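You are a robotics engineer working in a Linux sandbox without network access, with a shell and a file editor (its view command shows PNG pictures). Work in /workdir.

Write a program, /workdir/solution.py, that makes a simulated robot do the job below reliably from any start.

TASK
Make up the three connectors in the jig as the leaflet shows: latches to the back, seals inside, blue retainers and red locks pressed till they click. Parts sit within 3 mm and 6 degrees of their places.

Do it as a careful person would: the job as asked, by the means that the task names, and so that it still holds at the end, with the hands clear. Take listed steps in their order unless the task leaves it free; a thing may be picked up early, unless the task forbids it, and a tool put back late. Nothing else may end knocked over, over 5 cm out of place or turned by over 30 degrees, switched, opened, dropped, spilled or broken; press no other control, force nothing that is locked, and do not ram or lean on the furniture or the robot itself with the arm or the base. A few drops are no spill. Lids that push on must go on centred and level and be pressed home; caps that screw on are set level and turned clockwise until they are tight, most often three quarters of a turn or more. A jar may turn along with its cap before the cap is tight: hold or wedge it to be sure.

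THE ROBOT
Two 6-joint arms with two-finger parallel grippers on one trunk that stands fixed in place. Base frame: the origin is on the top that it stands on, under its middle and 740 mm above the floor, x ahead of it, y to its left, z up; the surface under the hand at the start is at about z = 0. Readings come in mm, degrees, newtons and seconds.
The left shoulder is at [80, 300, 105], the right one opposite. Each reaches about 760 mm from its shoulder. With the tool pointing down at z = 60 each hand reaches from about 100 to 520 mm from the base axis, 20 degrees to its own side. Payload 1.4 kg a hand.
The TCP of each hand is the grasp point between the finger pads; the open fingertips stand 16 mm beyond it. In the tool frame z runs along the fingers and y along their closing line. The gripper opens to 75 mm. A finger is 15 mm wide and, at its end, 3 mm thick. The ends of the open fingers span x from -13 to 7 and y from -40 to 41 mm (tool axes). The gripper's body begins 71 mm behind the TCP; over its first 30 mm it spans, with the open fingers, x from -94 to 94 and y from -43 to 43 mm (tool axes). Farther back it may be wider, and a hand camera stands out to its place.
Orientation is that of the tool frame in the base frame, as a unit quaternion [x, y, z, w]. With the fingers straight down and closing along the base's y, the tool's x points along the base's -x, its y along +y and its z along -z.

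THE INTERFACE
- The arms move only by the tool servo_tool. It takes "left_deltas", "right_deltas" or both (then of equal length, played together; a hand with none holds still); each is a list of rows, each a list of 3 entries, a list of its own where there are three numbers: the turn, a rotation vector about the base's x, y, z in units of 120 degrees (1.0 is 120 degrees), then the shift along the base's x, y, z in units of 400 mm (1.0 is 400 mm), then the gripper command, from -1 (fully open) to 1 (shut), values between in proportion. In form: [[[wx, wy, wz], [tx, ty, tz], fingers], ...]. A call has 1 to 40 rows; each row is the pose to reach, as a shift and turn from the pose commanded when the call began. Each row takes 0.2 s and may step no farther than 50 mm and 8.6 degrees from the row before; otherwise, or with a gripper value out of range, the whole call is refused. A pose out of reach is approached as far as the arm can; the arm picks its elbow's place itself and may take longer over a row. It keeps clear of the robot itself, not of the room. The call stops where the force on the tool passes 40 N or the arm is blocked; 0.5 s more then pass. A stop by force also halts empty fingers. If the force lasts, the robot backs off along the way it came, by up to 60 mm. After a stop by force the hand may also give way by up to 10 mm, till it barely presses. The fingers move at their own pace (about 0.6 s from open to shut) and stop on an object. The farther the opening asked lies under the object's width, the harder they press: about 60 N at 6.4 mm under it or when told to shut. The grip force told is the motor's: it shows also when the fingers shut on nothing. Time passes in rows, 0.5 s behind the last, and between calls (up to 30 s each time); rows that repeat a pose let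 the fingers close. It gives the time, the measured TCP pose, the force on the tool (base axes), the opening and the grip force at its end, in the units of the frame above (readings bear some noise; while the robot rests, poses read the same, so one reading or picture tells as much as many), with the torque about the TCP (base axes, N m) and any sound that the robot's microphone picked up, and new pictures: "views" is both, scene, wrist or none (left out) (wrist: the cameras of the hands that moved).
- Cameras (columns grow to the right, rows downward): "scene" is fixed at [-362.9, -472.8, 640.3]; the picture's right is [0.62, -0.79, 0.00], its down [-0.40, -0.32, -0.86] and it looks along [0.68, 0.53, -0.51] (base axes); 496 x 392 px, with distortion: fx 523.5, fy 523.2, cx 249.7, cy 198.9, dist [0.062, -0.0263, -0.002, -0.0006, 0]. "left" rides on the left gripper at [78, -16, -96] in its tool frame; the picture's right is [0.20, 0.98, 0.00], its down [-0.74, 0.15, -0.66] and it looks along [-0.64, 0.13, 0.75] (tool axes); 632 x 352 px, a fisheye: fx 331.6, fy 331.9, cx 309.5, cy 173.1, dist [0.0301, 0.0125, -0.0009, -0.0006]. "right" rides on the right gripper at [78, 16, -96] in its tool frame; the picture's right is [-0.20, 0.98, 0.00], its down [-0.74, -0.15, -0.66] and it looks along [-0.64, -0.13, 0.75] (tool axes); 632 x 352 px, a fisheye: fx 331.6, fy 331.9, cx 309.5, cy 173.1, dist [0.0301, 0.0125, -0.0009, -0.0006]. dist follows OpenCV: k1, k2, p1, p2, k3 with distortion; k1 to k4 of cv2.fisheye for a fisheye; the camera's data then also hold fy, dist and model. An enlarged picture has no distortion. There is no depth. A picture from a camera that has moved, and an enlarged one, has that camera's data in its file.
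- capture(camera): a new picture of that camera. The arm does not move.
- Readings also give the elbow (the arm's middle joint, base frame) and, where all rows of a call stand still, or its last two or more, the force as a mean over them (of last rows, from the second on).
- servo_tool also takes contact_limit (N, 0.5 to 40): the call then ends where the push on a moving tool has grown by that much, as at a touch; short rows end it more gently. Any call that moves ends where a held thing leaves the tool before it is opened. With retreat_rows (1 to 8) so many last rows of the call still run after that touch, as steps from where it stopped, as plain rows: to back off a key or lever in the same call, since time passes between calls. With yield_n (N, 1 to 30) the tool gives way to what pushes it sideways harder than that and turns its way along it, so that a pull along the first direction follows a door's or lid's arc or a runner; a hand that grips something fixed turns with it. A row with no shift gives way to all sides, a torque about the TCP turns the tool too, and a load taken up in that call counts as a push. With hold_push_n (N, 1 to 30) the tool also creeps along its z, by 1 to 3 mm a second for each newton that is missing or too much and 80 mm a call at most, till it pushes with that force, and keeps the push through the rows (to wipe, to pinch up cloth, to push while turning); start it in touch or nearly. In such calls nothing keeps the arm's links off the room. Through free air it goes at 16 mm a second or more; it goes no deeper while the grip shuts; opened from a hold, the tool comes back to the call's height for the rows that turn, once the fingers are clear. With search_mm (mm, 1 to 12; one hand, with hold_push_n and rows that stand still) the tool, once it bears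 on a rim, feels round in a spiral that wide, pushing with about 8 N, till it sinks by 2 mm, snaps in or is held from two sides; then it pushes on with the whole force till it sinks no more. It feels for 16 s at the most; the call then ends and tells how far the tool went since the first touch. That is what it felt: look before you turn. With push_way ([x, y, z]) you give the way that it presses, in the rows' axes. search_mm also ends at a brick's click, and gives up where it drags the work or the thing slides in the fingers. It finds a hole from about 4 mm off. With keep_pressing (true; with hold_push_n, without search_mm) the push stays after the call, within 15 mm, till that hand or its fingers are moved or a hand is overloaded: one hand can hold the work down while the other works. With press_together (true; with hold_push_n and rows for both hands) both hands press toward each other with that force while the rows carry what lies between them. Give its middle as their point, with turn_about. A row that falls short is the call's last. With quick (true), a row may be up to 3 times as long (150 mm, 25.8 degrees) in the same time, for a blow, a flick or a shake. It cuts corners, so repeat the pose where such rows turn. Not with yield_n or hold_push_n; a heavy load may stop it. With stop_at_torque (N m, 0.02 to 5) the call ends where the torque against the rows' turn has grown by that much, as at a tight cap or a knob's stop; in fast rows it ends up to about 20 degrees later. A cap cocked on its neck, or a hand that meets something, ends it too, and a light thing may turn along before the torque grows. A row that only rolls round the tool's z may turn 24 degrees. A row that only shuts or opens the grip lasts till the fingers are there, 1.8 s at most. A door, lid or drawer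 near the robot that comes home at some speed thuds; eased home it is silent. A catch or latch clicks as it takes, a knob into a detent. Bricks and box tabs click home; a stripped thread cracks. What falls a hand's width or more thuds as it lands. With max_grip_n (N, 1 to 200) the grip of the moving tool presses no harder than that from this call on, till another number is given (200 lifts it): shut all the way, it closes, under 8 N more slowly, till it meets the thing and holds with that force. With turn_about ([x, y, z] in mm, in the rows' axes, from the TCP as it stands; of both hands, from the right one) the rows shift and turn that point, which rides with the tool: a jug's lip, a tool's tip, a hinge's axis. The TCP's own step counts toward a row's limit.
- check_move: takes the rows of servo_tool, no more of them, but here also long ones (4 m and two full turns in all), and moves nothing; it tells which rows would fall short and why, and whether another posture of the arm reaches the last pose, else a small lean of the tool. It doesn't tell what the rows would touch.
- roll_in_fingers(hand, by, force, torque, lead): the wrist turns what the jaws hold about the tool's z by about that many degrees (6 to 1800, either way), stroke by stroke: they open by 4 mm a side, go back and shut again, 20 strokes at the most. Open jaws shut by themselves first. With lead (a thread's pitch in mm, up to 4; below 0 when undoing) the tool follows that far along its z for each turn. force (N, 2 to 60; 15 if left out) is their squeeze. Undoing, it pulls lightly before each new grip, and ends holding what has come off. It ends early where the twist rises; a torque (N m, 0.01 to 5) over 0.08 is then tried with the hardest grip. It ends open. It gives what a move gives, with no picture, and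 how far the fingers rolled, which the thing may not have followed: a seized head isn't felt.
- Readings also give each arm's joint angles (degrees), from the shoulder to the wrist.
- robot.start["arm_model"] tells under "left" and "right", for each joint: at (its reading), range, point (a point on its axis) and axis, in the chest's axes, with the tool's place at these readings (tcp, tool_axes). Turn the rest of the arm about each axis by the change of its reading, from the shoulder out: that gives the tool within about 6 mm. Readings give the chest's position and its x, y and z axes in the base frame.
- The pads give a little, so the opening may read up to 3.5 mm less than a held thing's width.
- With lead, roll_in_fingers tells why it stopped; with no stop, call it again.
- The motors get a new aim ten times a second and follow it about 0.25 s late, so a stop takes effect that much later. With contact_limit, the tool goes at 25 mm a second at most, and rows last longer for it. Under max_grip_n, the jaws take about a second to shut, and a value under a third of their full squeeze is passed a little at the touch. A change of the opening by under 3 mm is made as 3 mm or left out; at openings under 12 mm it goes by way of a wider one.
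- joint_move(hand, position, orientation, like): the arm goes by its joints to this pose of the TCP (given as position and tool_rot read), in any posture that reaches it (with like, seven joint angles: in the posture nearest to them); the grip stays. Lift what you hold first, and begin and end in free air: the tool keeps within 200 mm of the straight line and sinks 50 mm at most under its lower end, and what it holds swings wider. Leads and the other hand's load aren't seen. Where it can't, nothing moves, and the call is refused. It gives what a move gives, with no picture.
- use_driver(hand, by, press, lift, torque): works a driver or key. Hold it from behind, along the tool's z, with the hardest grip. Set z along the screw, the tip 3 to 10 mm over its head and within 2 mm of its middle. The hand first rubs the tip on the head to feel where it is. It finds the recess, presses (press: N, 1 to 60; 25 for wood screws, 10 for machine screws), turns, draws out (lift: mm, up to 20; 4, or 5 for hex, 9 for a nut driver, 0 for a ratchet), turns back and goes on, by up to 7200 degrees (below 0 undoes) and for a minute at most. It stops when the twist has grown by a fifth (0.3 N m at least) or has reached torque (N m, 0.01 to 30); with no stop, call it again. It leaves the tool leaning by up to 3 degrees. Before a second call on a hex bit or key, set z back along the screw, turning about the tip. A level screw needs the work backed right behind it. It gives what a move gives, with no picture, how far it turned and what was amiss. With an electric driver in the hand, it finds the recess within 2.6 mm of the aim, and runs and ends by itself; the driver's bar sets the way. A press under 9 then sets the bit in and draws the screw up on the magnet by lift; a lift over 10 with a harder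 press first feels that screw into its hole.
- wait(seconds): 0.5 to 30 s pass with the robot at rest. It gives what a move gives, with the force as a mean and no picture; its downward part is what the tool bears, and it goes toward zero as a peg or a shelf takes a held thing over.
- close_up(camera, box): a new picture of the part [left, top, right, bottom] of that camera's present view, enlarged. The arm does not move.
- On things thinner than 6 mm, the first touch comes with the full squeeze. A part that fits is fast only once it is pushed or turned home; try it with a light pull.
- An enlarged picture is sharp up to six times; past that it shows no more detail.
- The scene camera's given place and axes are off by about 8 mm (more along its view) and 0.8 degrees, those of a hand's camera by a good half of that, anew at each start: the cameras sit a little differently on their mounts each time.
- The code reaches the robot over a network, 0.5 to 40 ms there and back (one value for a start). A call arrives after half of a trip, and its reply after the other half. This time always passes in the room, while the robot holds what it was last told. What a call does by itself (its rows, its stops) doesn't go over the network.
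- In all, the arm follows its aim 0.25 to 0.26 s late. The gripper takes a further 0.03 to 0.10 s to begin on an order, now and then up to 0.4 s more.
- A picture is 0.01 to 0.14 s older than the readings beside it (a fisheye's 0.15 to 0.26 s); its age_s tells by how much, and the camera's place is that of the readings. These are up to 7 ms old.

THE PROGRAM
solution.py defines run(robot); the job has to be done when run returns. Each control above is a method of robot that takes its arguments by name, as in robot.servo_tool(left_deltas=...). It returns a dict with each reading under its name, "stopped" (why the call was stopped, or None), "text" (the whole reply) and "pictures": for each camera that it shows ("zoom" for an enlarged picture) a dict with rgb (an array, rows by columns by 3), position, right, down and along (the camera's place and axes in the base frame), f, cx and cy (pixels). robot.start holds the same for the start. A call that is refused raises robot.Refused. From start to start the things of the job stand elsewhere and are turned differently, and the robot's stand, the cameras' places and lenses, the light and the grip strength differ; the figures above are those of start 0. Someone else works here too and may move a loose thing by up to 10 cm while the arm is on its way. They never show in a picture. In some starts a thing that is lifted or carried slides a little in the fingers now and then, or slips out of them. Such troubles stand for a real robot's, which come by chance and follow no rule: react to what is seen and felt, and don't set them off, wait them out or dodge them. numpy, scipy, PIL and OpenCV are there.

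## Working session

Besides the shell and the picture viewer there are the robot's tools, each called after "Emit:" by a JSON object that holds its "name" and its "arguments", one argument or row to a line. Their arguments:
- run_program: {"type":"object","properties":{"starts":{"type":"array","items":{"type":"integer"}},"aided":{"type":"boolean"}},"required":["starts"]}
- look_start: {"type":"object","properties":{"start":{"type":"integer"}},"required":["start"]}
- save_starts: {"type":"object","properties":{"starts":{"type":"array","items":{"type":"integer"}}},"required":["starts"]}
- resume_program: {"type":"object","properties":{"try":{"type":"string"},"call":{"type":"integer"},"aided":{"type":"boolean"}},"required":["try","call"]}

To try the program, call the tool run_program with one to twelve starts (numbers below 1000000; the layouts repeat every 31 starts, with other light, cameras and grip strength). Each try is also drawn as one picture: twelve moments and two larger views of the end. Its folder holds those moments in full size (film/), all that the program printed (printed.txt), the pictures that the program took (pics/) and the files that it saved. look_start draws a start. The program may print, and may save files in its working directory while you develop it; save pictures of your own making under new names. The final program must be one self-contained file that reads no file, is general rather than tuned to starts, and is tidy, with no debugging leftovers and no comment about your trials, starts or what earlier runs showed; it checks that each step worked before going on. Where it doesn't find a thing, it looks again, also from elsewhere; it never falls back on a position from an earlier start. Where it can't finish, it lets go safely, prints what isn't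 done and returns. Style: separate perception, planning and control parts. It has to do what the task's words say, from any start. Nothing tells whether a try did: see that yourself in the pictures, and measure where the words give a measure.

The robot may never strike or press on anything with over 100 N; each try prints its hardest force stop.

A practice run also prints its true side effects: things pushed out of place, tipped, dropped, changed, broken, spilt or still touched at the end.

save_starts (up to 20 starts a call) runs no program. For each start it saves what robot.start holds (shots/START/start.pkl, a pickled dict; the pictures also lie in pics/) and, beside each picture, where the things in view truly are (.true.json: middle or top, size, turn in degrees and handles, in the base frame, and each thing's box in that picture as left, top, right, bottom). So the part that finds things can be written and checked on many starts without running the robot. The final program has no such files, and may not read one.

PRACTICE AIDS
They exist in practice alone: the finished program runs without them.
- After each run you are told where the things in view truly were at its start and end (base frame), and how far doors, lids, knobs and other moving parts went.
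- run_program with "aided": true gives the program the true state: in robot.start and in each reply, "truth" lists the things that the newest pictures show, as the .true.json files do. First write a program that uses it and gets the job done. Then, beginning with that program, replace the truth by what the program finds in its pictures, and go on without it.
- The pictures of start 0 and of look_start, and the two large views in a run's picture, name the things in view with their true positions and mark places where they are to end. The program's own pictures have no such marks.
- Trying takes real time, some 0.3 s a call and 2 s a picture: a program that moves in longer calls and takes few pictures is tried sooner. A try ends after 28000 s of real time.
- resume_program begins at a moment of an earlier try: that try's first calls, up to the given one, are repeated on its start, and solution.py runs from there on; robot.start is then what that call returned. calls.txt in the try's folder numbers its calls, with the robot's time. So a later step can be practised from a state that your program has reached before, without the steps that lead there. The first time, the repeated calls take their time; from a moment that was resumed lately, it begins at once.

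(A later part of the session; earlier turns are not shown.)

```bash
cd /workdir/dev; sed -n 1,300p p5_plan.py
```

```text
class ArmModel:
    """An arm as it truly is: its chain, its stand, the offsets of its joint readings and its camera's mount."""

    def __init__(self, start, hand):
        self.chain = Chain(start, hand)
        self.base = self.chain.points[0]
        self.given_mount = inverse(read_tool(start, hand)) @ View(start["pictures"][hand]).frame
        self.mount = self.camera_on_hand = self.given_mount
        self.offsets, self.stand = np.zeros(6), np.eye(4)
        neighbour = body_rods(Chain(start, "left" if hand == "right" else "right"), PARKED)
        self.fixed_rods = np.vstack([STAND_RODS, neighbour + 6 * np.eye(7)[6]])

    def camera(self, joints):
        return self.stand @ self.chain.forward(joints + self.offsets) @ self.mount

    def hand(self, joints):
        return self.camera(joints) @ inverse(self.camera_on_hand)

    def solve(self, hand, seed=None, margin=4.0):
        """The joint readings that put the fingers at a pose, at least a margin within their limits."""
        tool = inverse(self.stand) @ hand @ self.camera_on_hand @ inverse(self.mount)
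        wrist = apply(tool, WRIST) - self.base
        if np.hypot(*wrist[:2]) < 60 or length(wrist) > 610:
            return None
        if seed is None:
            roll = wrap(heading(tool[:3, 1]) - 90 - heading(wrist))
            seed = np.array([-heading(wrist) * self.chain.mirror, 20, 110, 50, 90, roll * self.chain.mirror])
        joints = self.chain.solve(tool, seed + self.offsets)
        if joints is None:
            return None
        joints = wrap(joints - self.offsets)
        return joints if self.freedom(joints) >= margin else None

    def freedom(self, joints):
        return float(np.minimum(joints - self.chain.limits[:, 0], self.chain.limits[:, 1] - joints).min())

    def balls(self, joints, opening, load=()):
        """Balls (x, y, z, radius) that cover the hand, the points of its load and, as the last 12, the arm's links."""
        links = self.stand @ self.chain.links(joints + self.offsets)
        hand = links[-1] @ self.chain.tool @ self.mount @ inverse(self.camera_on_hand)
        points = np.einsum("jab,jb->ja", links[:, :3, :3], self.chain.points) + links[:, :3, 3]
        limb = np.vstack([np.linspace(points[2], points[1], 4, endpoint=False)[1:], np.linspace(points[2], points[3], 6),
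                          points[4:], apply(hand, WRIST * (1, 1, 0.7))])
        local = np.vstack([hand_balls(round(opening)), *(np.r_[point, 0.0] for point in load)])
        return np.vstack([np.c_[apply(hand, local[:, :3]), local[:, 3]], np.c_[limb, np.full(len(limb), 46.0)]])

    def leeway(self, joints, opening):
        """How far the hand is from where the robot would refuse to take it, to keep clear of itself."""
        rods, balls = np.vstack([body_rods(self.chain, joints), self.fixed_rods]), hand_skeleton(round(opening))
        offsets = apply(self.chain.forward(joints), balls[:, :3] * (1, self.chain.mirror, 1))[:, None] - rods[:, :3]
        spans = rods[:, 3:6] - rods[:, :3]
        shares = np.clip((offsets * spans).sum(axis=2) / (spans * spans).sum(axis=1), 0, 1)
        return float((np.linalg.norm(offsets - shares[..., None] * spans, axis=2) - rods[:, 6] - balls[:, 3:]).min())


def body_rods(chain, joints):
    """The rods round an arm's foot, shoulder and upper arm, in the base frame."""
    links, foot = chain.links(joints), chain.points[0] * (1, 1, 0)
    across, shoulder = links[0, :3, :3] @ chain.axes[1], apply(links[1], chain.points[1])
    along = unit(apply(links[2], chain.points[2]) - shoulder)
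    placed = ((FOOT_RODS, pose(foot)), (SHOULDER_RODS, pose(foot, np.array([np.cross(across, Z), across, Z]).T)),
              (UPPER_ARM_RODS, pose(shoulder, np.array([np.cross(across, along), across, along]).T)))
    return np.vstack([np.c_[apply(frame, rods[:, :3]), apply(frame, rods[:, 3:6]), rods[:, 6]] for rods, frame in placed])


@lru_cache(maxsize=None)
def hand_skeleton(opening):
    """Balls along the rods of the hand."""
    finger = FINGER_RODS + np.r_[Y, Y, 0] * opening / 2
    rods = np.vstack([finger, finger * (1, -1, 1, 1, -1, 1, 1), PALM_RODS])
    return np.vstack(np.linspace(rods[:, [0, 1, 2, 6]], rods[:, 3:], 7))


def read_tool(reply, hand):
    return pose(reply[hand + "_position"], Rotation.from_quat(reply[hand + "_tool_rot"]).as_matrix())


def calibrate(model, sightings, jig, fixed):
    """Fit the joint offsets, the mount and the stand to sightings (joints, the jig in the camera's frame).

    The fingers are taken to be about where they were read at the start.
    Returns the jig's pose, which is fitted too unless it is fixed, and each sighting's misfit in mm.
    """
    def unpack(values):
        model.offsets = values[:6]
        model.mount = nudged(model.camera_on_hand, values[6:9], values[9:12], FINGERTIP)
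        model.stand = nudged(np.eye(4), spin=(*values[15:17], 0), about=model.base)
        model.stand[:3, 3] += model.chain.tool[:3, 3] + values[12:15] - model.hand(model.chain.home)[:3, 3]
        return pose((*(jig[:2, 3] + values[17:19]), PLATE_TOP), turn(Z, heading(jig[:3, 0]) + values[19]))

    def misfits(frame):
        return np.array([np.concatenate(difference(model.camera(joints) @ seen, frame)) * (1, 1, 1, 2.5, 2.5, 2.5)
                         for joints, seen in sightings])

    spread = np.r_[1.0, 1.0, 1.0, 3.0, 3.0, 5.0, np.full(3, 1.5), np.full(3, 0.6), 3.0, 3.0, 2.0, 0.6, 0.6,
                   np.array([40, 40, 10]) * (0.005 if fixed else 1)]
    result = least_squares(lambda values: np.r_[misfits(unpack(values)).ravel() / 0.6, values / spread],
                           np.zeros(20), loss="soft_l1", f_scale=2.0)
    frame = unpack(result.x)
    return jig if fixed else frame, np.linalg.norm(misfits(frame), axis=1)


@lru_cache(maxsize=None)
def hand_balls(opening):
    """Balls on the fingers, the gripper's body and the camera, in the hand's frame."""
    balls = []
    for z in (15, 12, 9, 6, 2, -3, -9, -16, -25, -36, -48, -58):
        far = np.interp(-z, (-15, -2, 36, 54, 62), (-5, -16, -42, -75, -105))
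        thick, radius = np.interp(-z, (-15, 11, 62), (2.5, 7.3, 29)), 1.0 + (15 - z) * 0.07
        for x in np.linspace(far + 0.5, 6.5, 2 + int((7 - far) / (3 + 2 * radius))):
            balls += [(x, side * (opening / 2 + y), z, radius) for side in (-1, 1) for y in (1.0, thick - 0.5)]
    balls += [(x, y, -82, 17) for x in range(-90, 1, 18) for y in (-32, -11, 11, 32)]
    balls += [(x, y, -100, 27) for x in (25, 55, 80) for y in (-20, 20)]
    return np.array(balls)


class Obstacles:
    """The table top and a set of boxes."""

    def __init__(self, placed, balls):
        boxes = [(frame @ pose((low + high) / 2), (high - low) / 2) for blocks, frame in placed for low, high in blocks]
        boxes += [(pose(ball[:3]), np.full(3, 0.85 * ball[3])) for ball in balls]
        self.centres = np.array([frame[:3, 3] for frame, _ in boxes])
        self.rots = np.array([frame[:3, :3] for frame, _ in boxes])
        self.halves = np.array([half for _, half in boxes])

    def distances(self, points, which=slice(None)):
        beyond = np.abs((points[None] - self.centres[which, None]) @ self.rots[which]) - self.halves[which, None]
        return np.linalg.norm(np.maximum(beyond, 0), axis=2) + np.minimum(beyond.max(axis=2), 0)

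    def clearance(self, balls, table=True):
        """The smallest gap that the balls leave, up to 30 mm."""
        near = self.distances(balls[::8, :3]).min(axis=1) < 130
        gaps = self.distances(balls[:, :3], near) - balls[:, 3]
        return float(min(gaps.min(initial=30.0), (balls[:, 2] - balls[:, 3]).min() if table else 30.0))


def joint_line(start, goal, step=2.0):
    return list(np.linspace(start, goal, 2 + int(np.abs(goal - start).max() / step)))


def folded(swing):
    """The joints of a posture with the hand high up and near its own base."""
    return np.array([swing, -18.0, 113.0, 83.0, 90.0, 0.0])


PARKED = folded(-35)
LEEWAY = 5.0    # the least that a planned pose keeps from where the robot would refuse to go
LOOKOUTS = {"sideways": (-18, 113, 83, 90, -70), "backways": (-18, 113, 83, 90, 70),
            "ahead": (-12, 95, 83, 90, 0), "far": (12, 72, 83, 90, 0)}      # the joints after the first


def withdrawn(model, hand, height):
    """A pose of the hand, raised by a height. Close to the robot's body it goes along its own axis."""
    cramped = min(length(hand[:2, 3] - model.base[:2]), length(hand[:2, 3]) + 30) < 170 and hand[2, 2] < -0.7
    return nudged(hand, height * (hand[:3, 2] / hand[2, 2] if cramped else Z))


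def routes(model, start, goal, clearance, rng, margin=14.0):
    """Yield lists of postures from start to goal between which the arm stays clear.

    clearance gives several gaps. Each has to reach the margin, or to grow toward it from an end where it is less.
    """
    def ladder(joints):
        """The postures above one, as far up as that gains room."""
        rungs, gaps = [joints], [clearance(joints)]
        while len(rungs) < 10 and gaps[-1].min() < margin + 6:
            above = model.solve(withdrawn(model, model.hand(rungs[-1]), 10), rungs[-1], margin=1)
            if above is None or (clearance(above) < np.minimum(gaps[0], 3) - 1).any():
                break
            rungs.append(above)
            gaps.append(clearance(above))
        return rungs[:1 + int(np.argmax(np.min(gaps, axis=1) - 0.5 * np.arange(len(gaps))))]

    def free(joints):
        needs = [least + 0.3 * np.abs(joints - end).max() for least, end in zip(margins, ends)]
        return (clearance(joints) >= np.minimum(margin, np.minimum(*needs))).all()

    def drawn_in(joints, share):
        return joints + share * (folded(joints[0]) - joints) * (1, 1, 1, 1, 1, 0)

    up, down = [start], [goal]
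    for attempt in range(-1, 200):
        if attempt == 0:
            up, down = ladder(start), ladder(goal)
        if attempt <= 0:
            ends = up[-1], down[-1]
            margins = [clearance(end) - 1.0 for end in ends]
        shares = [(0, 0.2, 0.5, 1)[max(attempt, 0)]] * 2 if attempt < 4 else rng.uniform(0, 1, 2)
        vias = [drawn_in(end, share) for end, share in zip(ends, shares)]
        if attempt >= 4:
            cruise = rng.uniform((0, -22, -15, -25, -10, -110), (0, 10, 22, 3, 10, 110))
            vias[1:1] = [folded(end[0] + rng.uniform(-25, 25)) + cruise for end in ends][:attempt % 3]
        route = [ends[0], *vias, ends[1]]
        if all(map(free, vias)) and all(free(joints) for a, b in zip(route, route[1:]) for joints in joint_line(a, b, 2.5)):
            yield up[1:] + vias + down[::-1]


def viewpoints(model, target, distances, clearance, rng, count, margin):
    """Random clear postures from which the camera sees a point beyond the fingertips."""
    postures = []
    for _ in range(60 * count):
        rot = turn(rng.normal(0, 14, 3) * (1, 1, 0), 1.0) @ turn(Z, rng.uniform(0, 360)) @ DOWN
        sight = model.camera_on_hand[:3, :3] @ unit(np.array([rng.uniform(-0.15, 0.15), -0.27, 1.0]))
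        origin = target - rot @ (model.camera_on_hand[:3, 3] + sight * rng.uniform(*distances))
        joints = model.solve(pose(origin, rot))
        if joints is not None and clearance(joints).min() >= margin:
            postures.append(joints)
            if len(postures) == count:
                break
    return postures


class Scene:
    """What is known of the work place. A part is named by its kind and size."""

    def __init__(self, bases):
        self.fixed = [(ROBOT_STAND, np.eye(4))] + [(ARM_FOOT, pose((*base[:2], 0))) for base in bases]
        self.bases, self.jig, self.leaflet = bases, None, None
        self.parts, self.seated, self.spots = {}, set(), []

    def enter(self, part, frame):
        """Note a loose part. One that was taken for it before is then of another size."""
        shape = shape_of(part)
        for other in [other for other in self.parts if other[0] == part[0] and other not in self.seated]:
            if length(apply(self.parts[other], shape_of(other).middle) - apply(frame, shape.middle)) < 9:
                del self.parts[other]
        spare = [(part[0], size) for size in range(3) if (part[0], size) not in self.parts]
        if part in self.parts and spare:
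            self.parts[min(spare, key=lambda other: abs(other[1] - part[1]))] = self.parts[part]
        self.parts[part] = frame

    def has_room(self, kind, frame):
        """Whether a loose part can lie at a pose, given the jig and what is seated in it."""
        solids = [(JIG.blocks, self.jig)] + [(shape_of(part).blocks, self.parts[part]) for part in self.seated]
        return Obstacles(solids, ()).distances(apply(frame, CORES[kind])[None]).min() > 1.5

    def things(self, skip=None):
        fixtures = [(shape, frame) for shape, frame in ((JIG, self.jig), (LEAFLET, self.leaflet)) if frame is not None]
        return fixtures + [(shape_of(part), frame) for part, frame in self.parts.items() if part != skip]

    def obstacles(self, balls, skip=None):
        return Obstacles(self.fixed + [(shape.blocks, frame) for shape, frame in self.things(skip)], balls)

    def landing(self, eye, place):
        """Where a part would be that lies on the first thing in the line of sight to a place."""
        points = np.linspace(place + (eye - place) * (75 - place[2]) / (eye[2] - place[2]), place, 36)
        things = Obstacles([(shape.blocks, frame) for shape, frame in self.things()], ())
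        near = things.distances(points).min(axis=0) < min(place[2], 12) - 1
        return points[near.argmax()] if near.any() else place

    def receiver(self, part):
        """The shape and pose of what takes a part."""
        housing = ("housing", part[1])
        if part == housing:
            return JIG, self.jig
        return CAPPED[part[1]] if part[0] == "lock" else shape_of(housing), self.parts[housing]

    def seat(self, part):
        return self.receiver(part)[1] @ seat_in_receiver(part)


class Grasp:
    """The hand's pose in a part's frame, the width between the fingers there, and what speaks against it."""

    def __init__(self, frame, width, spare, cost):
        self.frame, self.width, self.opening, self.cost = frame, width, width + spare, cost
        self.closed = self      # the grasp as it is once the fingers have closed

    def lopsided(self, shift):
        """The same grasp begun with the hand to one side and wider open: one finger sweeps the part to the other."""
        spare = self.opening - self.width + 2 * abs(shift)
        grasp = Grasp(self.frame @ pose(shift * Y), self.width, spare, self.cost + abs(shift))
        grasp.closed = self
        return grasp


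def tumbles_needed(kind, up):
    """How many quarter turns a part is from an attitude in which it can be taken to be put in."""
    return int(up[2] < 1 and up[1] == 0) if kind == "lock" else 1 - int(up[2])


def grasps(part, frame, to_insert):
    """The ways to take a part that lies at a pose, either to insert it or only to move it."""
    def add(rot, on_part, on_hand, cost):
        found.append(Grasp(pose(on_part - rot @ on_hand, rot), width, spare, cost + 1.5 * (14 - spare)))

    kind, shape, up, found = part[0], shape_of(part), upward(frame), []
    if to_insert and tumbles_needed(kind, up):
        return found
    for closing, spare in product((X, -X, Y, -Y, Z, -Z), (14, 8)):
        if closing @ up:
            continue
        rot, width = np.array([np.cross(up, closing), closing, -up]).T, (shape.high - shape.low) @ np.abs(closing)
        point = CORES[kind] + closing * ((shape.middle - CORES[kind]) @ closing)
        point = point - up * min(4.0, point @ up - (shape.points @ up).min() - 2.5)
        cost = 0 if closing[0] else 10
        if not to_insert:
```

```bash
cd /workdir/dev; sed -n 300,580p p5_plan.py
```

```text
        if not to_insert:
            for tilt, shift in [(tilt, 0) for tilt in (0, 10, -10, 20, -20, 33, -33, 40, -40)] + [(0, 5), (-10, 9)]:
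                add(rot @ turn(Y, tilt), point + shift * rot[:, 0], (0.5 - np.sign(tilt) * 4.5, 0, 16),
                    cost + abs(tilt) + 15 * (abs(tilt) > 33) + 2 * shift)
        elif kind == "lock" and rot[2, 0] < 0:
            for tilt in (28, 20):
                add(rot @ turn(Y, tilt), LOCK_HEAD, (-1.5, 0, 13.2), 28 - tilt)
        elif closing[0] and up[2] or kind == "housing":
            point[2] = {"housing": 22.0, "seal": 5.7, "retainer": PLUG + 1.5, "lock": LOCK_HEAD[2] - 3}[kind]
            add(rot, point, (0.5, 0, 16), cost)
    return found


def pinches(part, frame):
    """The ways to take a leaning part by its highest edge, with the fingers upright."""
    shape, found = shape_of(part), []
    for closing, depth in product((X, -X, Y, -Y), (6, 4.5, 3)):
        if abs(frame[2, :3] @ closing) < 0.2 and frame[2, :3] @ upward(frame) < 0.99:
            up = unit(frame[2, :3] - closing * (frame[2, :3] @ closing))
            rot, peak = np.array([np.cross(up, closing), closing, -up]).T, shape.points[(shape.points @ up).argmax()]
            point = peak + closing * ((shape.middle - peak) @ closing) - depth * up
            found.append(Grasp(pose(point - rot @ (0.5, 0, 16), rot), (shape.high - shape.low) @ np.abs(closing), 6, 90 - 5 * depth))
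    return found


def tipped_attitudes(part, frame, grasp):
    """The attitudes, toward a better face, in which a part may be let go from a slanting grasp."""
    slant, needed = grasp.frame[:3, 0] @ upward(frame), tumbles_needed(part[0], upward(frame))
    if not needed or abs(slant) < 0.3:
        return []
    turned = [levelled(frame[:3, :3]) @ turn(grasp.frame[:3, 1], -np.sign(slant) * angle)
              for angle in ((90, 82) if part[0] == "housing" else (90, 75, 62))]
    up = upward(turned[0])
    return turned if (up[1] != 0 if part[0] == "lock" else tumbles_needed(part[0], up) < needed) else []


def entry(part, held):
    """How deep a held part goes into its seat before the fingertips meet the housing or its retainer."""
    beyond_fingers = apply(inverse(held), TIP_CORNERS)[:, 2].min()
    return min(DEPTHS[part[0]], beyond_fingers - (9.5 if part[0] == "lock" else 0.3))


def twins(part):
    """The turns of a part that make no difference to it."""
    return [np.eye(4)] if part[0] == "housing" else [np.eye(4), pose(rot=turn(Z, 180))]


class Access:
    """Judges poses of one hand. failures are poses that went wrong."""

    def __init__(self, model, obstacles, failures):
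        self.model, self.obstacles, self.failures = model, obstacles, failures

    def discomfort(self, hand, opening, lift=LIFT, tolerance=0.0):
        """How awkward it is to come down to a pose of the hand; infinite where that can't be done."""
        joints, cost = None, 0.0
        for height, least in ((0, 0.5), (lift / 3, 1.0), (lift, 3.0)):
            joints = self.model.solve(withdrawn(self.model, hand, height), joints, margin=2.5 - tolerance)
            if joints is None:
                return np.inf
            balls = self.model.balls(joints, opening)
            gap = self.obstacles.clearance(balls, table=False)
            if gap < least - tolerance or (balls[:, 2] - balls[:, 3] * np.where(balls[:, 3] > 3, 1.2, -1)).min() < -2 * tolerance:
                return np.inf
            leeway = self.model.leeway(joints, opening)
            if leeway < LEEWAY - 2 * tolerance:
                return np.inf
            cost = max(cost, 8 * max(0, 3 - gap) + 1.5 * max(0, 12 - self.model.freedom(joints)) + 6 * max(0, LEEWAY + 9 - leeway))
        for shift, spin in (difference(hand, failure) for failure in self.failures):
            cost += 15 * (length(shift) < 40) + 30 * (max(length(shift), length(spin)) < 15)
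        radius = length(hand[:2, 3] - self.model.base[:2])
        return cost + 0.1 * max(0, radius - 350) + 0.1 * max(0, 210 - radius)

    def closes(self, hand, grasp):
        """Whether the fingers meet nothing on their way to the part."""
        sweep = (hand_balls(round(opening)) for opening in np.arange(grasp.width, grasp.opening, 8))
        return all(self.obstacles.clearance(np.c_[apply(hand, balls[:, :3]), balls[:, 3]], table=False) > 0 for balls in sweep)

    def blindness(self, hand, points):
        """The share of some points that things hide from the camera, at a pose of the hand."""
        rays = unit(apply(hand, self.model.camera_on_hand[:3, 3]) - points)
        along = points[:, None] + rays[:, None] * np.arange(6, 90, 6)[:, None]
        return float((self.obstacles.distances(along.reshape(-1, 3)).min(axis=0).reshape(len(points), -1) < 0).any(axis=1).mean())


def near_body(point, bases):
    return length(point[:2]) < 190 or min(length((point - base)[:2]) for base in bases) < 215


def cheapest(plans):
    """Of plans that each begin with their cost: the rest of the best one, or None."""
    plans = [plan for plan in plans if np.isfinite(plan[0])]
    return min(plans, key=lambda plan: plan[0])[1:] if plans else None


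class FetchPlanner:
    """Chooses the arm and the grasp for a part, and where to set it down first if it can't go straight in."""
    MOVE = 150      # what one more move of the part is reckoned to cost

    def __init__(self, scene, part, accesses):
        self.scene, self.part, self.accesses, self.known = scene, part, accesses, {}
        self.frame, self.seat, self.shape = scene.parts[part], scene.seat(part), shape_of(part)
        self.fitters = [name for name in accesses
                        if any(np.isfinite(self.at_seat(name, grasp)) for grasp in grasps(part, self.seat, True))]

    def at(self, name, place, grasp):
        """The cost of a grasp on the part at a place."""
        access, hand = self.accesses[name], place @ grasp.frame
        key = name, grasp.opening, tuple(hand.round(1).ravel())
            self.known[key] = access.discomfort(hand, grasp.opening)
            if place is self.frame and np.isfinite(self.known[key]):
                blindness = access.blindness(hand, apply(place, self.shape.points))
                self.known[key] += 60 * blindness ** 2 if access.closes(hand, grasp) else np.inf
                if near_body(hand[:3, 3], self.scene.bases):
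                    self.known[key] += access.discomfort(hand, grasp.width, tolerance=0.5)

    def at_seat(self, name, grasp):
        upright = grasps(self.part, self.seat, True)[0] if self.part[0] == "lock" else grasp
        return min(self.at(name, nudged(self.seat, 12 * Z) @ twin, upright) for twin in twins(self.part))

    def ways_in(self, place):
        """The ways (cost, arm, grasp) to take the part from a place straight to its seat."""
        for name, grasp in product(self.fitters, grasps(self.part, place, True)):
            if np.isfinite(self.at_seat(name, grasp)):
                yield self.at_seat(name, grasp) + grasp.cost + self.at(name, place, grasp), name, grasp

    def prospect(self, place):
        """What it will cost to get the part in once it lies at a place."""
        needed, choices = tumbles_needed(self.part[0], upward(place)), grasps(self.part, place, False)
        if needed:
            choices = [grasp for grasp in choices if tipped_attitudes(self.part, place, grasp)]
        direct = min((way[0] for way in self.ways_in(place)), default=np.inf)
        if np.isfinite(direct):
            return min(direct, self.MOVE - 1)
        handy = any(np.isfinite(self.at(name, place, grasp))
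                    for name, grasp in product(self.accesses if needed else self.fitters, choices))
        return self.MOVE * (2 * needed + (1 if handy else 2))

    def lifts(self):
        """The best ways (cost, arm, grasp, attitudes to let go in) to lift the part where it lies."""
        lifts, up, plain = [], upward(self.frame), grasps(self.part, self.frame, False)
        lopsided = [grasp.lopsided(share * (WIDEST - grasp.opening) / 2) for grasp in plain for share in (0.5, -0.5, 1, -1)]
        for choices in (plain, pinches(self.part, self.frame), lopsided):
            for name, grasp in product(self.accesses, choices) if not lifts else ():
                tipped = tipped_attitudes(self.part, self.frame, grasp)
                bonus = 4 * self.MOVE + 100 * abs(grasp.frame[:3, 0] @ up) if tipped else 0
                cost = self.at(name, self.frame, grasp) + grasp.cost
                lifts += [(cost - bonus, name, grasp, tipped or [levelled(self.frame[:3, :3])])] if np.isfinite(cost) else []
        return sorted(lifts, key=lambda lift: lift[0])[:6]

    def detour(self, spot, lifter):
        def stretch(name):
            return max(0, length((spot - self.accesses[name].model.base)[:2]) - 350)
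        return (30 + 0.03 * (length(spot - self.frame[:3, 3]) + length(spot - self.seat[:3, 3]))
                + 0.2 * (stretch(lifter) + min(map(stretch, self.fitters))))

    def plan(self):
        """The arm, the grasp and the place to set the part down (None: in its seat); None if there is no way."""
        def least():
            return min((plan[0] for plan in plans), default=np.inf)

        plans = [(*way, None) for way in self.ways_in(self.frame)]
        lifts = self.lifts() if self.fitters and least() > 30 else []
        if not lifts:
            return cheapest(plans)
        now = np.inf if np.isfinite(least()) else self.prospect(self.frame)
        spots = sorted(free_spots(self.scene, self.accesses[lifts[0][1]]), key=lambda spot: self.detour(spot, lifts[0][1]))
        for tried, spot in enumerate(spots[:30]):
            detour = self.detour(spot, lifts[0][1])
            if least() < detour + lifts[0][0] + 20 or tried > 11 and np.isfinite(least()):
                break
            for (cost, name, grasp, attitudes), yaw in product(lifts, range(0, 360, 30)):
                for shortfall, rot in enumerate(attitudes):
                    place = clear_of_table(resting(self.shape, turn(Z, yaw) @ rot, spot), grasp.frame)
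                    total = cost + detour + 5 * shortfall
                    total += self.at(name, place, grasp.closed) if total < least() else 0
                    if total < least():
                        prospect = self.prospect(resting(self.shape, levelled(place[:3, :3]), spot))
                        plans += [(total + 2 * prospect, name, grasp, place)] if prospect < now else []
        return cheapest(plans)


def plan_fetch(scene, part, accesses):
    return FetchPlanner(scene, part, accesses).plan()


def touch_pose(part, frame, rot, side):
    """The pose of the hand, turned so, that rests on top of a part, and the point that touches.

    It touches with the shut fingers (side 0), or with the wide open finger on one side of its y (1 or -1).
    """
    shape, up = shape_of(part), upward(frame)
    top = CORES[part[0]] + up * ((shape.points - CORES[part[0]]) @ up).max()
    tip = np.array([1.5 + np.clip(-40 * rot[2, 0], -5.5, 5.5), side * (WIDEST / 2 + 1.2), 16])
    return pose(apply(frame, top) - rot @ tip, rot), tip


def plan_drag(scene, part, accesses):
    """Choose the arm, the turn of its hand, the side that touches and the shift by which a fingertip draws a part into the open."""
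    shape, frame, shifts = shape_of(part), scene.parts[part], []
    if apply(frame, shape.points)[:, 2].min() > PLATE_TOP + NEST_RIM + 3:
        return None
    index, share = shape.samples(3.0)
    points = apply(frame, shape.a[index] + (shape.b - shape.a)[index] * share[:, None]) + 2.5 * Z
    obstacles = scene.obstacles((), part)
    for way in (turn(Z, angle) @ X for angle in range(0, 360, 15)):
        gaps = [obstacles.distances(points + way * distance).min() for distance in range(0, 65, 4)]
        for count in (6, 11, 16):
            end = points.mean(axis=0) + way * 4 * count
            nearest = min(length((end - base)[:2]) for base in scene.bases)
            cramped = max(0, 190 - length(end[:2])) + max(0, 215 - nearest) + max(0, nearest - 380)
            scraping = max(0, min(gaps[0], 2) - min(gaps[:count + 1]))
            shifts.append((20 * scraping + 3 * max(0, 14 - gaps[count]) + 0.5 * cramped + 0.4 * count, way * 4 * count))
    shifts, touches, plans = sorted(shifts, key=lambda shift: shift[0])[:8], [], []
    for (name, access), yaw, tilt, (roll, side) in product(accesses.items(), range(0, 360, 20), (0, 20, -20, 35, -35),
                                                           ((0, 0), (20, 0), (-20, 0), (0, 1), (0, -1))):
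        hand = touch_pose(part, frame, turn(Z, yaw) @ DOWN @ turn(Y, tilt) @ turn(X, roll), side)[0]
        cost = access.discomfort(hand, WIDEST * abs(side)) + 0.5 * np.hypot(tilt, roll) + 10 * abs(side)
        touches += [(cost, name, hand, side)] if np.isfinite(cost) else []
    for cost, name, hand, side in sorted(touches, key=lambda touch: touch[0])[:40]:
        access, opening = accesses[name], WIDEST * abs(side)
        cost += 40 * access.blindness(hand, apply(frame, shape.points))
        for drawback, shift in shifts:
            way = max(access.discomfort(nudged(hand, share * shift), opening) for share in (0.3, 0.6, 1))
            plans.append((cost + drawback + way, name, hand[:3, :3], side, shift))
    return cheapest(plans)


def free_spots(scene, access):
    return [spot for spot in scene.spots
            if access.obstacles.distances(spot[None] + 10 * Z).min() > 45 and not near_body(spot, scene.bases)]


def clear_of_table(place, hand_on_part):
    """A held part's pose, raised as far as the fingertips need."""
    return nudged(place, max(0, 1.5 - apply(place @ hand_on_part, TIP_CORNERS)[:, 2].min()) * Z)


def lock_angle(held):
    """By how much a held lock's tongue points away from the fingers' line, toward the camera."""
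    return float(np.degrees(np.arctan2(-held[0, 2], -held[2, 2])))


def swung(held, angle):
    """A lock's pose in the hand once it is swung to an angle. Its head creeps between the pads meanwhile."""
    change = angle - lock_angle(held)
    return nudged(held, 0.07 * change * X, change * Y, apply(held, LOCK_HEAD))


def swing_pose(edge, held, tilt, gap=0.0):
    """The hand's pose, tilted so, that has a held lock's tongue at an edge, whose y points away from the plate."""
    rot = turn(X, tilt) @ turn(Z, 90) @ DOWN
    return edge @ pose(np.array([0, gap + 1.75, -7.5]) - rot @ held[:3, 3], rot)


def plan_swing(scene, part, held, access, opening):
    """Choose where on the edge of the jig's plate a lock is swung, and the hand's tilt at the outset."""
    angle, plans = lock_angle(held), []
    loose = [apply(frame, shape_of(other).middle) for other, frame in scene.parts.items() if other not in scene.seated | {part}]
    for x, (y, yaw) in product(np.linspace(-105, 115, 12), ((PLATE_BACK, 0), (PLATE_FRONT, 180))):
        edge = scene.jig @ pose((x, y, 0), turn(Z, yaw))
        crowding = sum(max(0, 50 - length(middle - apply(edge, 12 * Y))) for middle in loose)
        cost = crowding + 0.02 * abs(x - NESTS[part[1]]) + access.discomfort(swing_pose(edge, swung(held, 0), 0, -2), opening, 25)
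        for tilt in {float(np.clip(angle - lean, 0, 25)) for lean in (37, 50, 90)} if np.isfinite(cost) else ():
            outset = access.discomfort(swing_pose(edge, held, tilt, 4), opening, 25)
            plans.append((cost + outset - 0.4 * tilt, edge, tilt))
    return cheapest(plans)


def plan_parking(scene, part, held, hand, access, opening):
    """A free place on the table for a held part, on the face that is nearest to being down."""
    shape, rot, plans = shape_of(part), levelled((hand @ held)[:3, :3]), []
    for spot in sorted(free_spots(scene, access), key=lambda spot: length(spot - hand[:3, 3])):
        for yaw in range(-180, 180, 30) if len(plans) < 40 else ():
            place = clear_of_table(resting(shape, turn(Z, yaw) @ rot, spot), inverse(held))
            cost = access.discomfort(place @ inverse(held), opening + 12) + 0.05 * (length(spot - hand[:3, 3]) + abs(yaw))
            plans += [(cost, place)] if np.isfinite(cost) else []
    return cheapest(plans)
```

```bash
cd /workdir/dev; cat p6_arm.py p7_bench.py
```

```text
# ========================================================================================= control

class Trouble(Exception):
    """A step did not go as planned."""


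class Arm:
    """Moves one arm along paths of joint readings, and takes its camera's pictures."""
    STIFFNESS = np.array([80.0, 80.0, 80.0, 10.0, 10.0, 10.0])      # N m per radian
    LAG = np.array([0.25, 0.48, 0.40, 0.42, 0.47, 0.44])            # how far friction holds a joint back
    EASE = (0.3, 0.55, 0.75, 0.88, 0.95, 1.0)

    def __init__(self, robot, name):
        self.robot, self.name = robot, name
        self.model = ArmModel(robot.start, name)
        self.chain = self.model.chain
        self.lens = View(robot.start["pictures"][name])
        self.clicks, self.failures = 0, []
        self.read(robot.start)
        self.aim, self.lead, self.synced = self.joints, np.zeros(6), False
        self.grip, self.gains, self.calibrated = -1.0, 1.0, False

    def ask(self, control, **arguments):
        try:
            return getattr(self.robot, control)(**arguments)
        except self.robot.Refused as refusal:
            raise Trouble(f"{control} was refused: {refusal}") from None

    def read(self, reply):
        self.reply, self.opening = reply, reply[self.name + "_width"]
        heard = str(reply.get("heard", ""))
        self.clicks += heard.count("snap") + heard.count("click") - heard.count("pop")
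        angles = np.array(reply[self.name + "_joint angles"])[Chain.JOINTS]
        finer = self.chain.solve(read_tool(reply, self.name), angles)
        self.joints = angles if finer is None else finer

    @property
    def hand(self):
        return self.model.hand(self.joints)

    def sync(self):
        """Make the commanded pose a known one. The hand has to be in free air."""
        tool = self.chain.forward(self.joints)
        quaternion = Rotation.from_matrix(tool[:3, :3]).as_quat()
        with suppress(Trouble):
            reply = self.ask("joint_move", hand=self.name, position=tool[:3, 3].tolist(), orientation=quaternion.tolist(),
                             like=np.insert(self.joints, 2, 0.0).tolist())
            self.aim, self.synced = self.joints, True
            self.read(reply)

    def rows(self, aims):
        """The aims as the robot's rows. Each turn is taken the way round that follows from the one before."""
        origin, last, rows = self.chain.forward(self.aim), np.zeros(3), []
        for aim in aims:
            shift, spin = difference(self.chain.forward(aim), origin)
            last = min((spin, spin - 360 * unit(spin), spin + 360 * unit(spin)), key=lambda other: length(other - last))
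            rows.append([(last / 120).tolist(), (shift / 400).tolist(), self.grip])
        return {self.name + "_deltas": rows}

    def allows(self, route):
        """Whether the robot would go through the postures without meeting itself or a joint's end."""
        aims = [aim for a, b in zip([self.aim] + route, route) for aim in joint_line(a, b, 6.0)[1:]]
        picks = np.unique(np.linspace(0, len(aims) - 1, 40).round().astype(int))
        with suppress(Trouble):
            return "fall short" not in self.ask("check_move", **self.rows([aims[i] for i in picks]))["text"]
        return False

    def permits(self, joints):
        """Whether the robot would go to a posture, coming from above."""
        return self.allows([np.r_[folded(end[0])[:5], end[5]] for end in (self.aim, joints)] + [joints])

    def play(self, aims, hold=1, **options):
        """Command the joints through the aims, one row to each unless they lie far apart."""
        aims = [row for a, b in zip([self.aim] + aims, aims) for row in self.rows_between(a, b, 1.1)] + [aims[-1]] * hold
        for first in range(0, len(aims), 22):
            batch = aims[first:first + 22]
            self.read(self.ask("servo_tool", **self.rows(batch), **options))
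            self.aim = batch[-1]
            if self.reply["stopped"] or "out of reach" in self.reply["text"]:
                self.aim, self.synced = self.joints, False
                raise Trouble(f"the {self.name} arm was stopped: {self.reply['stopped'] or 'out of reach'}")

    def follow(self, path, pace=1.0, **options):
        """Move through postures, with each joint's aim ahead of it by its lag."""
        aims, last = [self.aim], self.joints
        for joints in path:
            self.lead = np.where(np.abs(joints - last) > 0.12, self.LAG * np.sign(joints - last), self.lead)
            aims += self.rows_between(aims[-1], joints + self.lead, pace)
            last = joints
        self.play(aims[1:], **options)

    def rows_between(self, start, goal, pace):
        tools = [self.chain.forward(joints) for joints in np.linspace(start, goal, 5)]
        size = max(max(length(shift) / 36, length(spin) / 7) for shift, spin in map(difference, tools[1:], tools))
        return list(np.linspace(start, goal, 2 + int(4 * size / pace))[1:])

    def reach(self, hand, seed=None):
        joints = self.model.solve(hand, self.joints if seed is None else seed, margin=0.5)
        if joints is None:
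            raise Trouble(f"a pose is out of the {self.name} arm's reach")
        return joints

    def slide(self, hand, step=8.0, **options):
        """Move the fingers along a straight line."""
        start = self.hand
        shift, spin = difference(hand, start)
        path = [self.joints]
        for share in np.linspace(0, 1, 2 + int(max(length(shift), 2 * length(spin)) / step))[1:]:
            path.append(self.reach(nudged(start, share * shift, share * spin), path[-1]))
        self.follow(path[1:], **options)

    def lift(self, height, lean=0.0):
        """Go up by a height, or as far as the arm reaches; with a lean, also away from the arm's foot."""
        start, path = self.hand, [self.joints]
        outward = lean * unit((start[:3, 3] - self.model.base) * (1, 1, 0))
        for rise in np.linspace(0, height, 2 + int(height / 8))[1:]:
            joints = self.model.solve(nudged(withdrawn(self.model, start, rise), rise * outward), path[-1], margin=0.5)
            if joints is None:
                break
            path.append(joints)
        if path[1:]:
            self.follow(path[1:], pace=0.3)

    def settle(self, hand, point, tolerance=0.6):
        """Ease the hand down to a pose, till a point of it lies within the tolerance, sideways.

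        Friction leaves a joint at a known lag only after a fair move, so each joint takes a run-up.
        """
        goal = self.reach(hand)
        travel = goal - self.reach(withdrawn(self.model, hand, 12), goal)
        signs = np.where(np.abs(travel) > 0.3, np.sign(travel), (1, 1, 1, 1, 1, 1))
        if abs(travel[4]) <= 0.3:
            swing = self.chain.jacobian(goal)[1][:3]
            signs[4] = -signs[0] * np.sign(swing[:, 0] @ swing[:, 4])
        run_ups = (signs * np.maximum(np.abs(travel), least) for least in (1.8, 1.0))
        travel = next((longer for longer in run_ups if self.model.leeway(goal - longer, self.opening) > LEEWAY), travel)
        self.lead = self.LAG * signs
        for _ in range(4):
            run_up = self.rows_between(self.aim, goal - travel, 0.6) + [goal - travel]
            self.play(run_up + [goal + self.lead - (1 - share) * travel for share in self.EASE])
            miss = apply(hand, point) - apply(self.hand, point)
            if length(miss[:2]) < tolerance and abs(miss[2]) < 1.2:
                break
            self.lead = self.lead + 0.6 * (goal - self.joints)

    def descend(self, hand):
        """Go on down from a settled pose, in one smooth move."""
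        start, goal = self.aim, self.reach(hand) + self.lead
        count = max(4, int(length(hand[:3, 3] - self.hand[:3, 3]) / 3.5))
        shares = 1 - np.linspace(1, 0, count + 1)[1:] ** 1.5
        self.play([start + share * (goal - start) for share in shares])

    def push(self, hand, point, force):
        """Aim at a pose, and so far beyond it that a point of the hand presses with a force (a vector, in N)."""
        joints = self.reach(hand)
        jacobian = self.chain.jacobian(joints)[1]
        lever = hand[:3, :3] @ point
        torques = (np.degrees(jacobian[:3].T @ force) + jacobian[3:].T @ np.cross(lever, force)) / 1000
        self.play(self.rows_between(self.aim, joints + self.lead + np.degrees(torques / self.STIFFNESS), 0.15))

    def relax(self):
        """Aim at where the joints are, so that they stay there when something jolts them."""
        self.play([self.joints], hold=0)

    def over(self, hand, point):
        """How far a point of the hand is above where it would be at a pose."""
        return float(apply(self.hand, point)[2] - apply(hand, point)[2])

    def set_fingers(self, opening, squeeze=200):
        self.grip = float(np.clip(1 - opening / 37.5, -1, 1))
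        self.play([self.aim], hold=6 if squeeze < 200 else 3, max_grip_n=squeeze)

    def view_of(self, picture):
        view = View(picture, gains=self.gains)
        finer = self.chain.solve(view.frame @ inverse(self.model.given_mount), self.joints)
        view.joints = self.joints = self.joints if finer is None else finer
        view.frame = self.model.camera(self.joints)
        view.blockers = [(fingers_shape(self.opening), self.hand, 0.8)]
        return view

    def look(self):
        return self.view_of(self.ask("capture", camera=self.name)["pictures"][self.name])

    def zoom(self, point, radius):
        """An enlarged picture of what lies within a radius of a point."""
        lens = self.lens
        lens.frame = self.model.camera(self.joints)
        half = float(np.clip(radius * lens.scale(point), 30, lens.size.min() / 2 - 1))
        middle = np.clip(lens.project(point)[0], half, lens.size - half - 0.5)
        reply = self.ask("close_up", camera=self.name, box=np.r_[middle - half, middle + half].tolist())
        return self.view_of(reply["pictures"]["zoom"])


class Bench:
    """The two arms at the work place: safe travel, calibration and the search for the parts."""

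    def __init__(self, robot):
        self.arms = {name: Arm(robot, name) for name in ("left", "right")}
        self.scene = Scene([arm.model.base for arm in self.arms.values()])
        self.rng = np.random.default_rng(0)

    @property
    def clicks(self):
        return sum(arm.clicks for arm in self.arms.values())

    def other(self, arm):
        return next(other for other in self.arms.values() if other is not arm)

    def obstacles(self, arm, skip=None, parked=False):
        """What an arm has to keep clear of, with the other arm where it is or where it is parked."""
        other = self.other(arm)
        return self.scene.obstacles(other.model.balls(PARKED if parked else other.joints, 75)[-12:], skip)

    def clearance(self, arm, skip=None, load=(), floor=0.0):
        """A function of the joints: the gaps to the obstacles, to a level to stay over, and to the robot's own body."""
        obstacles = self.obstacles(arm, skip)

        def gaps(joints):
            balls = arm.model.balls(joints, arm.opening, load)
            return np.array([obstacles.clearance(balls), (balls[:, 2] - balls[:, 3]).min() - floor,
                             2 * arm.model.leeway(joints, arm.opening)])
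        return gaps

    def access(self, arm, skip=None):
        return Access(arm.model, self.obstacles(arm, skip, parked=True), arm.failures)

    def travel(self, arm, joints, skip=None, load=(), floor=32.0):
        if not arm.synced or np.abs(arm.aim - arm.joints).max() > 1.0:
            arm.sync()
        for route in routes(arm.model, arm.joints, joints, self.clearance(arm, skip, load, floor), self.rng):
            if arm.allows(route):
                return arm.follow(route, pace=0.7 if len(load) else 1.0)
        raise Trouble(f"no free way for the {arm.name} arm")

    def visit(self, arm, joints, floor=32.0):
        """Go to a posture to look from, if that can be done."""
        try:
            if self.clearance(arm)(joints).min() > 15 and arm.permits(joints):
                self.travel(arm, joints, floor=floor)
                return True
        except Trouble:
            pass
        return False

    def look_at(self, arm, point):
        """Bring the camera to some new place from which it sees a point close by, if that can be done."""
        postures = viewpoints(arm.model, point, (170, 210), self.clearance(arm), self.rng, 8, 16)
        return any(self.visit(arm, joints) for joints in postures)

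    def park(self, arm):
        if np.abs(arm.joints - PARKED).max() > 4:
            self.travel(arm, PARKED)

    def see(self, view, skip=None):
        """Let a view know the things that may hide others in it."""
        view.blockers += [(shape, frame, 0.4) for shape, frame in self.scene.things(skip) if shape is not LEAFLET]
        return view

    def prepare(self):
        """Fold the arms, learn where the fingers are in their cameras, then find the jig and the leaflet."""
        for arm in self.arms.values():
            arm.sync()
            arm.follow([folded(arm.joints[0])])
            self.find_fingers(arm)
        for arm in self.arms.values():
            views = self.swing(arm, range(100, -81, -30), folded)
            jig = max(map(find_jig, views), key=lambda fit: fit.score * min(fit.support, 90))
            if jig.score > 0.75:
                self.scene.jig = pose((*jig.frame[:2, 3], PLATE_TOP), turn(Z, heading(jig.frame[:3, 0])))
                self.scene.leaflet = find_leaflet(views, self.scene.jig).frame
                self.scene.fixed.append((find_walls(views, self.scene.jig, self.scene.bases), self.scene.jig))
                self.calibrate(arm)
                for view in views:
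                    view.frame = arm.model.camera(view.joints)
                    view.blockers = [(view.blockers[0][0], arm.model.hand(view.joints), 0.8)]
                self.scene.leaflet = find_leaflet(views, self.scene.jig).frame
                self.scene.fixed[-1] = find_walls(views, self.scene.jig, self.scene.bases), self.scene.jig
                self.scene.spots = bare_spots(views, self.scene.jig)
                return
            arm.follow([PARKED])
        raise Trouble("the jig was not found")

    def find_fingers(self, arm):
        for swing in (-35, -15, -55, 10):
            arm.follow([folded(swing)])
            view = arm.zoom(apply(arm.hand, FINGERTIP), 56)
            view.frame, view.blockers = arm.model.given_mount, []
            fingers = find_fingers(view, arm.opening)
            if fingers.score > 0.85:
                arm.model.mount = arm.model.camera_on_hand = inverse(fingers.frame) @ view.frame
                arm.gains = colour_gains(view, fingers)
                return
        raise Trouble(f"the {arm.name} camera does not show the fingers")

    def swing(self, arm, swings, posture):
        views = []
        for swing in swings:
            arm.follow([posture(swing)])
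            views.append(arm.look())
        return views

    def calibrate(self, arm):
        """Look at the jig from postures that differ widely, and fit the arm's model to what is seen."""
        scene, first = self.scene, not self.other(arm).calibrated
        self.park(self.other(arm))
        farthest = max(300, length(scene.jig[:2, 3] - arm.model.base[:2]) - 150)
        postures = viewpoints(arm.model, scene.jig[:3, 3], (200, farthest), self.clearance(arm, floor=55), self.rng, 40, 28)
        visited, sightings = [folded(0) + 300], []
        while postures and len(sightings) < 9 and len(visited) < 30:
            postures.sort(key=lambda joints: min(length((joints - old) * (1, 1, 1, 1, 1, 0.5)) for old in visited))
            visited.append(postures.pop())
            if not self.visit(arm, visited[-1], floor=55):
                continue
            fit = find_jig(arm.look()) if len(sightings) < 3 else Fit(JIG, scene.jig, 1.0)
            if fit.score > 0.5:
                view = arm.zoom(apply(fit.frame, JIG.middle), 135)
                view.blockers += [(shape_of(part), fit.frame @ inverse(scene.jig) @ scene.parts[part], 2.0) for part in scene.seated]
                fit = track(view, JIG, fit.frame, 10, (10, 3), depths=(-6, 0, 6))
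                if fit.score > 0.85:
                    sightings.append((view.joints, inverse(view.frame) @ fit.frame))
                    scene.jig, misfits = calibrate(arm.model, sightings, scene.jig, not first)
        if len(sightings) < 4 or np.median(misfits) > 3:
            raise Trouble(f"the {arm.name} arm could not be calibrated")
        arm.calibrated = True

    def inspect(self, arm, kinds, farthest, thorough, rejected):
        """Look for patches of the parts' colours in the camera's view, and enlarge those that are new."""
        scene, wide = self.scene, arm.look()
        for kind in kinds:
            colour, sizes = SHAPES[kind][0].colour, [size for size in range(3) if (kind, size) not in scene.seated]
            alike = {colour} | ({"slate"} if colour == "white" or colour == "blue" and not thorough else set())
            wide.blockers[1:] = [(shape, frame, 0) for shape, frame in scene.things() if shape.colour in alike or shape is LEAFLET]
            hidden = wide.covered(3)
            hidden[int(0.84 * wide.size[1]):] = True
            for place in blobs(wide, colour, 20 if kind == "housing" else 7, (60, 4000), hidden):
                if (length(place - wide.eye) > farthest or not wide.holds(wide.project(place)[0], 8)
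                        or sum(length(place - old) < 20 for old in rejected) >= 2
                        or length(place - scene.jig[:3, 3]) > 520 or all((kind, size) in scene.parts for size in sizes)):
                    continue
                view, raised = self.see(arm.zoom(place, 48)), scene.landing(wide.eye, place)
                for leaning, spot in product((False, True)[:1 + thorough], (place, raised)[:1 + (raised[2] > place[2] + 3)]):
                    fit = identify(view, kind, spot, sizes, spot[2] - place[2], leaning)
                    if convincing(fit) and scene.has_room(kind, fit.frame):
                        scene.enter((kind, SHAPES[kind].index(fit.shape)), fit.frame)
                        break
                else:
                    rejected.append(place)

    def survey(self, wanted, rounds=None):
        """Search with one arm and then the other, from more and more postures, till the parts are found."""
        def missing():
            return sorted({part[0] for part in wanted if part not in self.scene.parts})

        first, second = sorted(self.arms.values(), key=lambda arm: length(arm.model.base - self.scene.jig[:3, 3]))
        for arm, posture, farthest, thorough in ((first, "sideways", 400, False), (first, "ahead", 480, False),
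                                                 (first, "backways", 480, True), (first, "far", 620, True),
                                                 (first, "sideways", 480, True),
                                                 (second, "sideways", 480, False), (second, "ahead", 620, True))[:rounds]:
            rejected = []
            for swing in sorted(range(-90 if arm is first else 10, 111, 25), reverse=arm.joints[0] > 10):
                if not missing():
                    return
                self.enlist(arm)
                if self.visit(arm, np.r_[swing, LOOKOUTS[posture]]):
                    self.inspect(arm, missing(), farthest, thorough, rejected)

    def enlist(self, arm):
        """Get an arm ready for work, with the other one out of its way."""
        self.park(self.other(arm))
        if not arm.calibrated:
            self.calibrate(arm)
```

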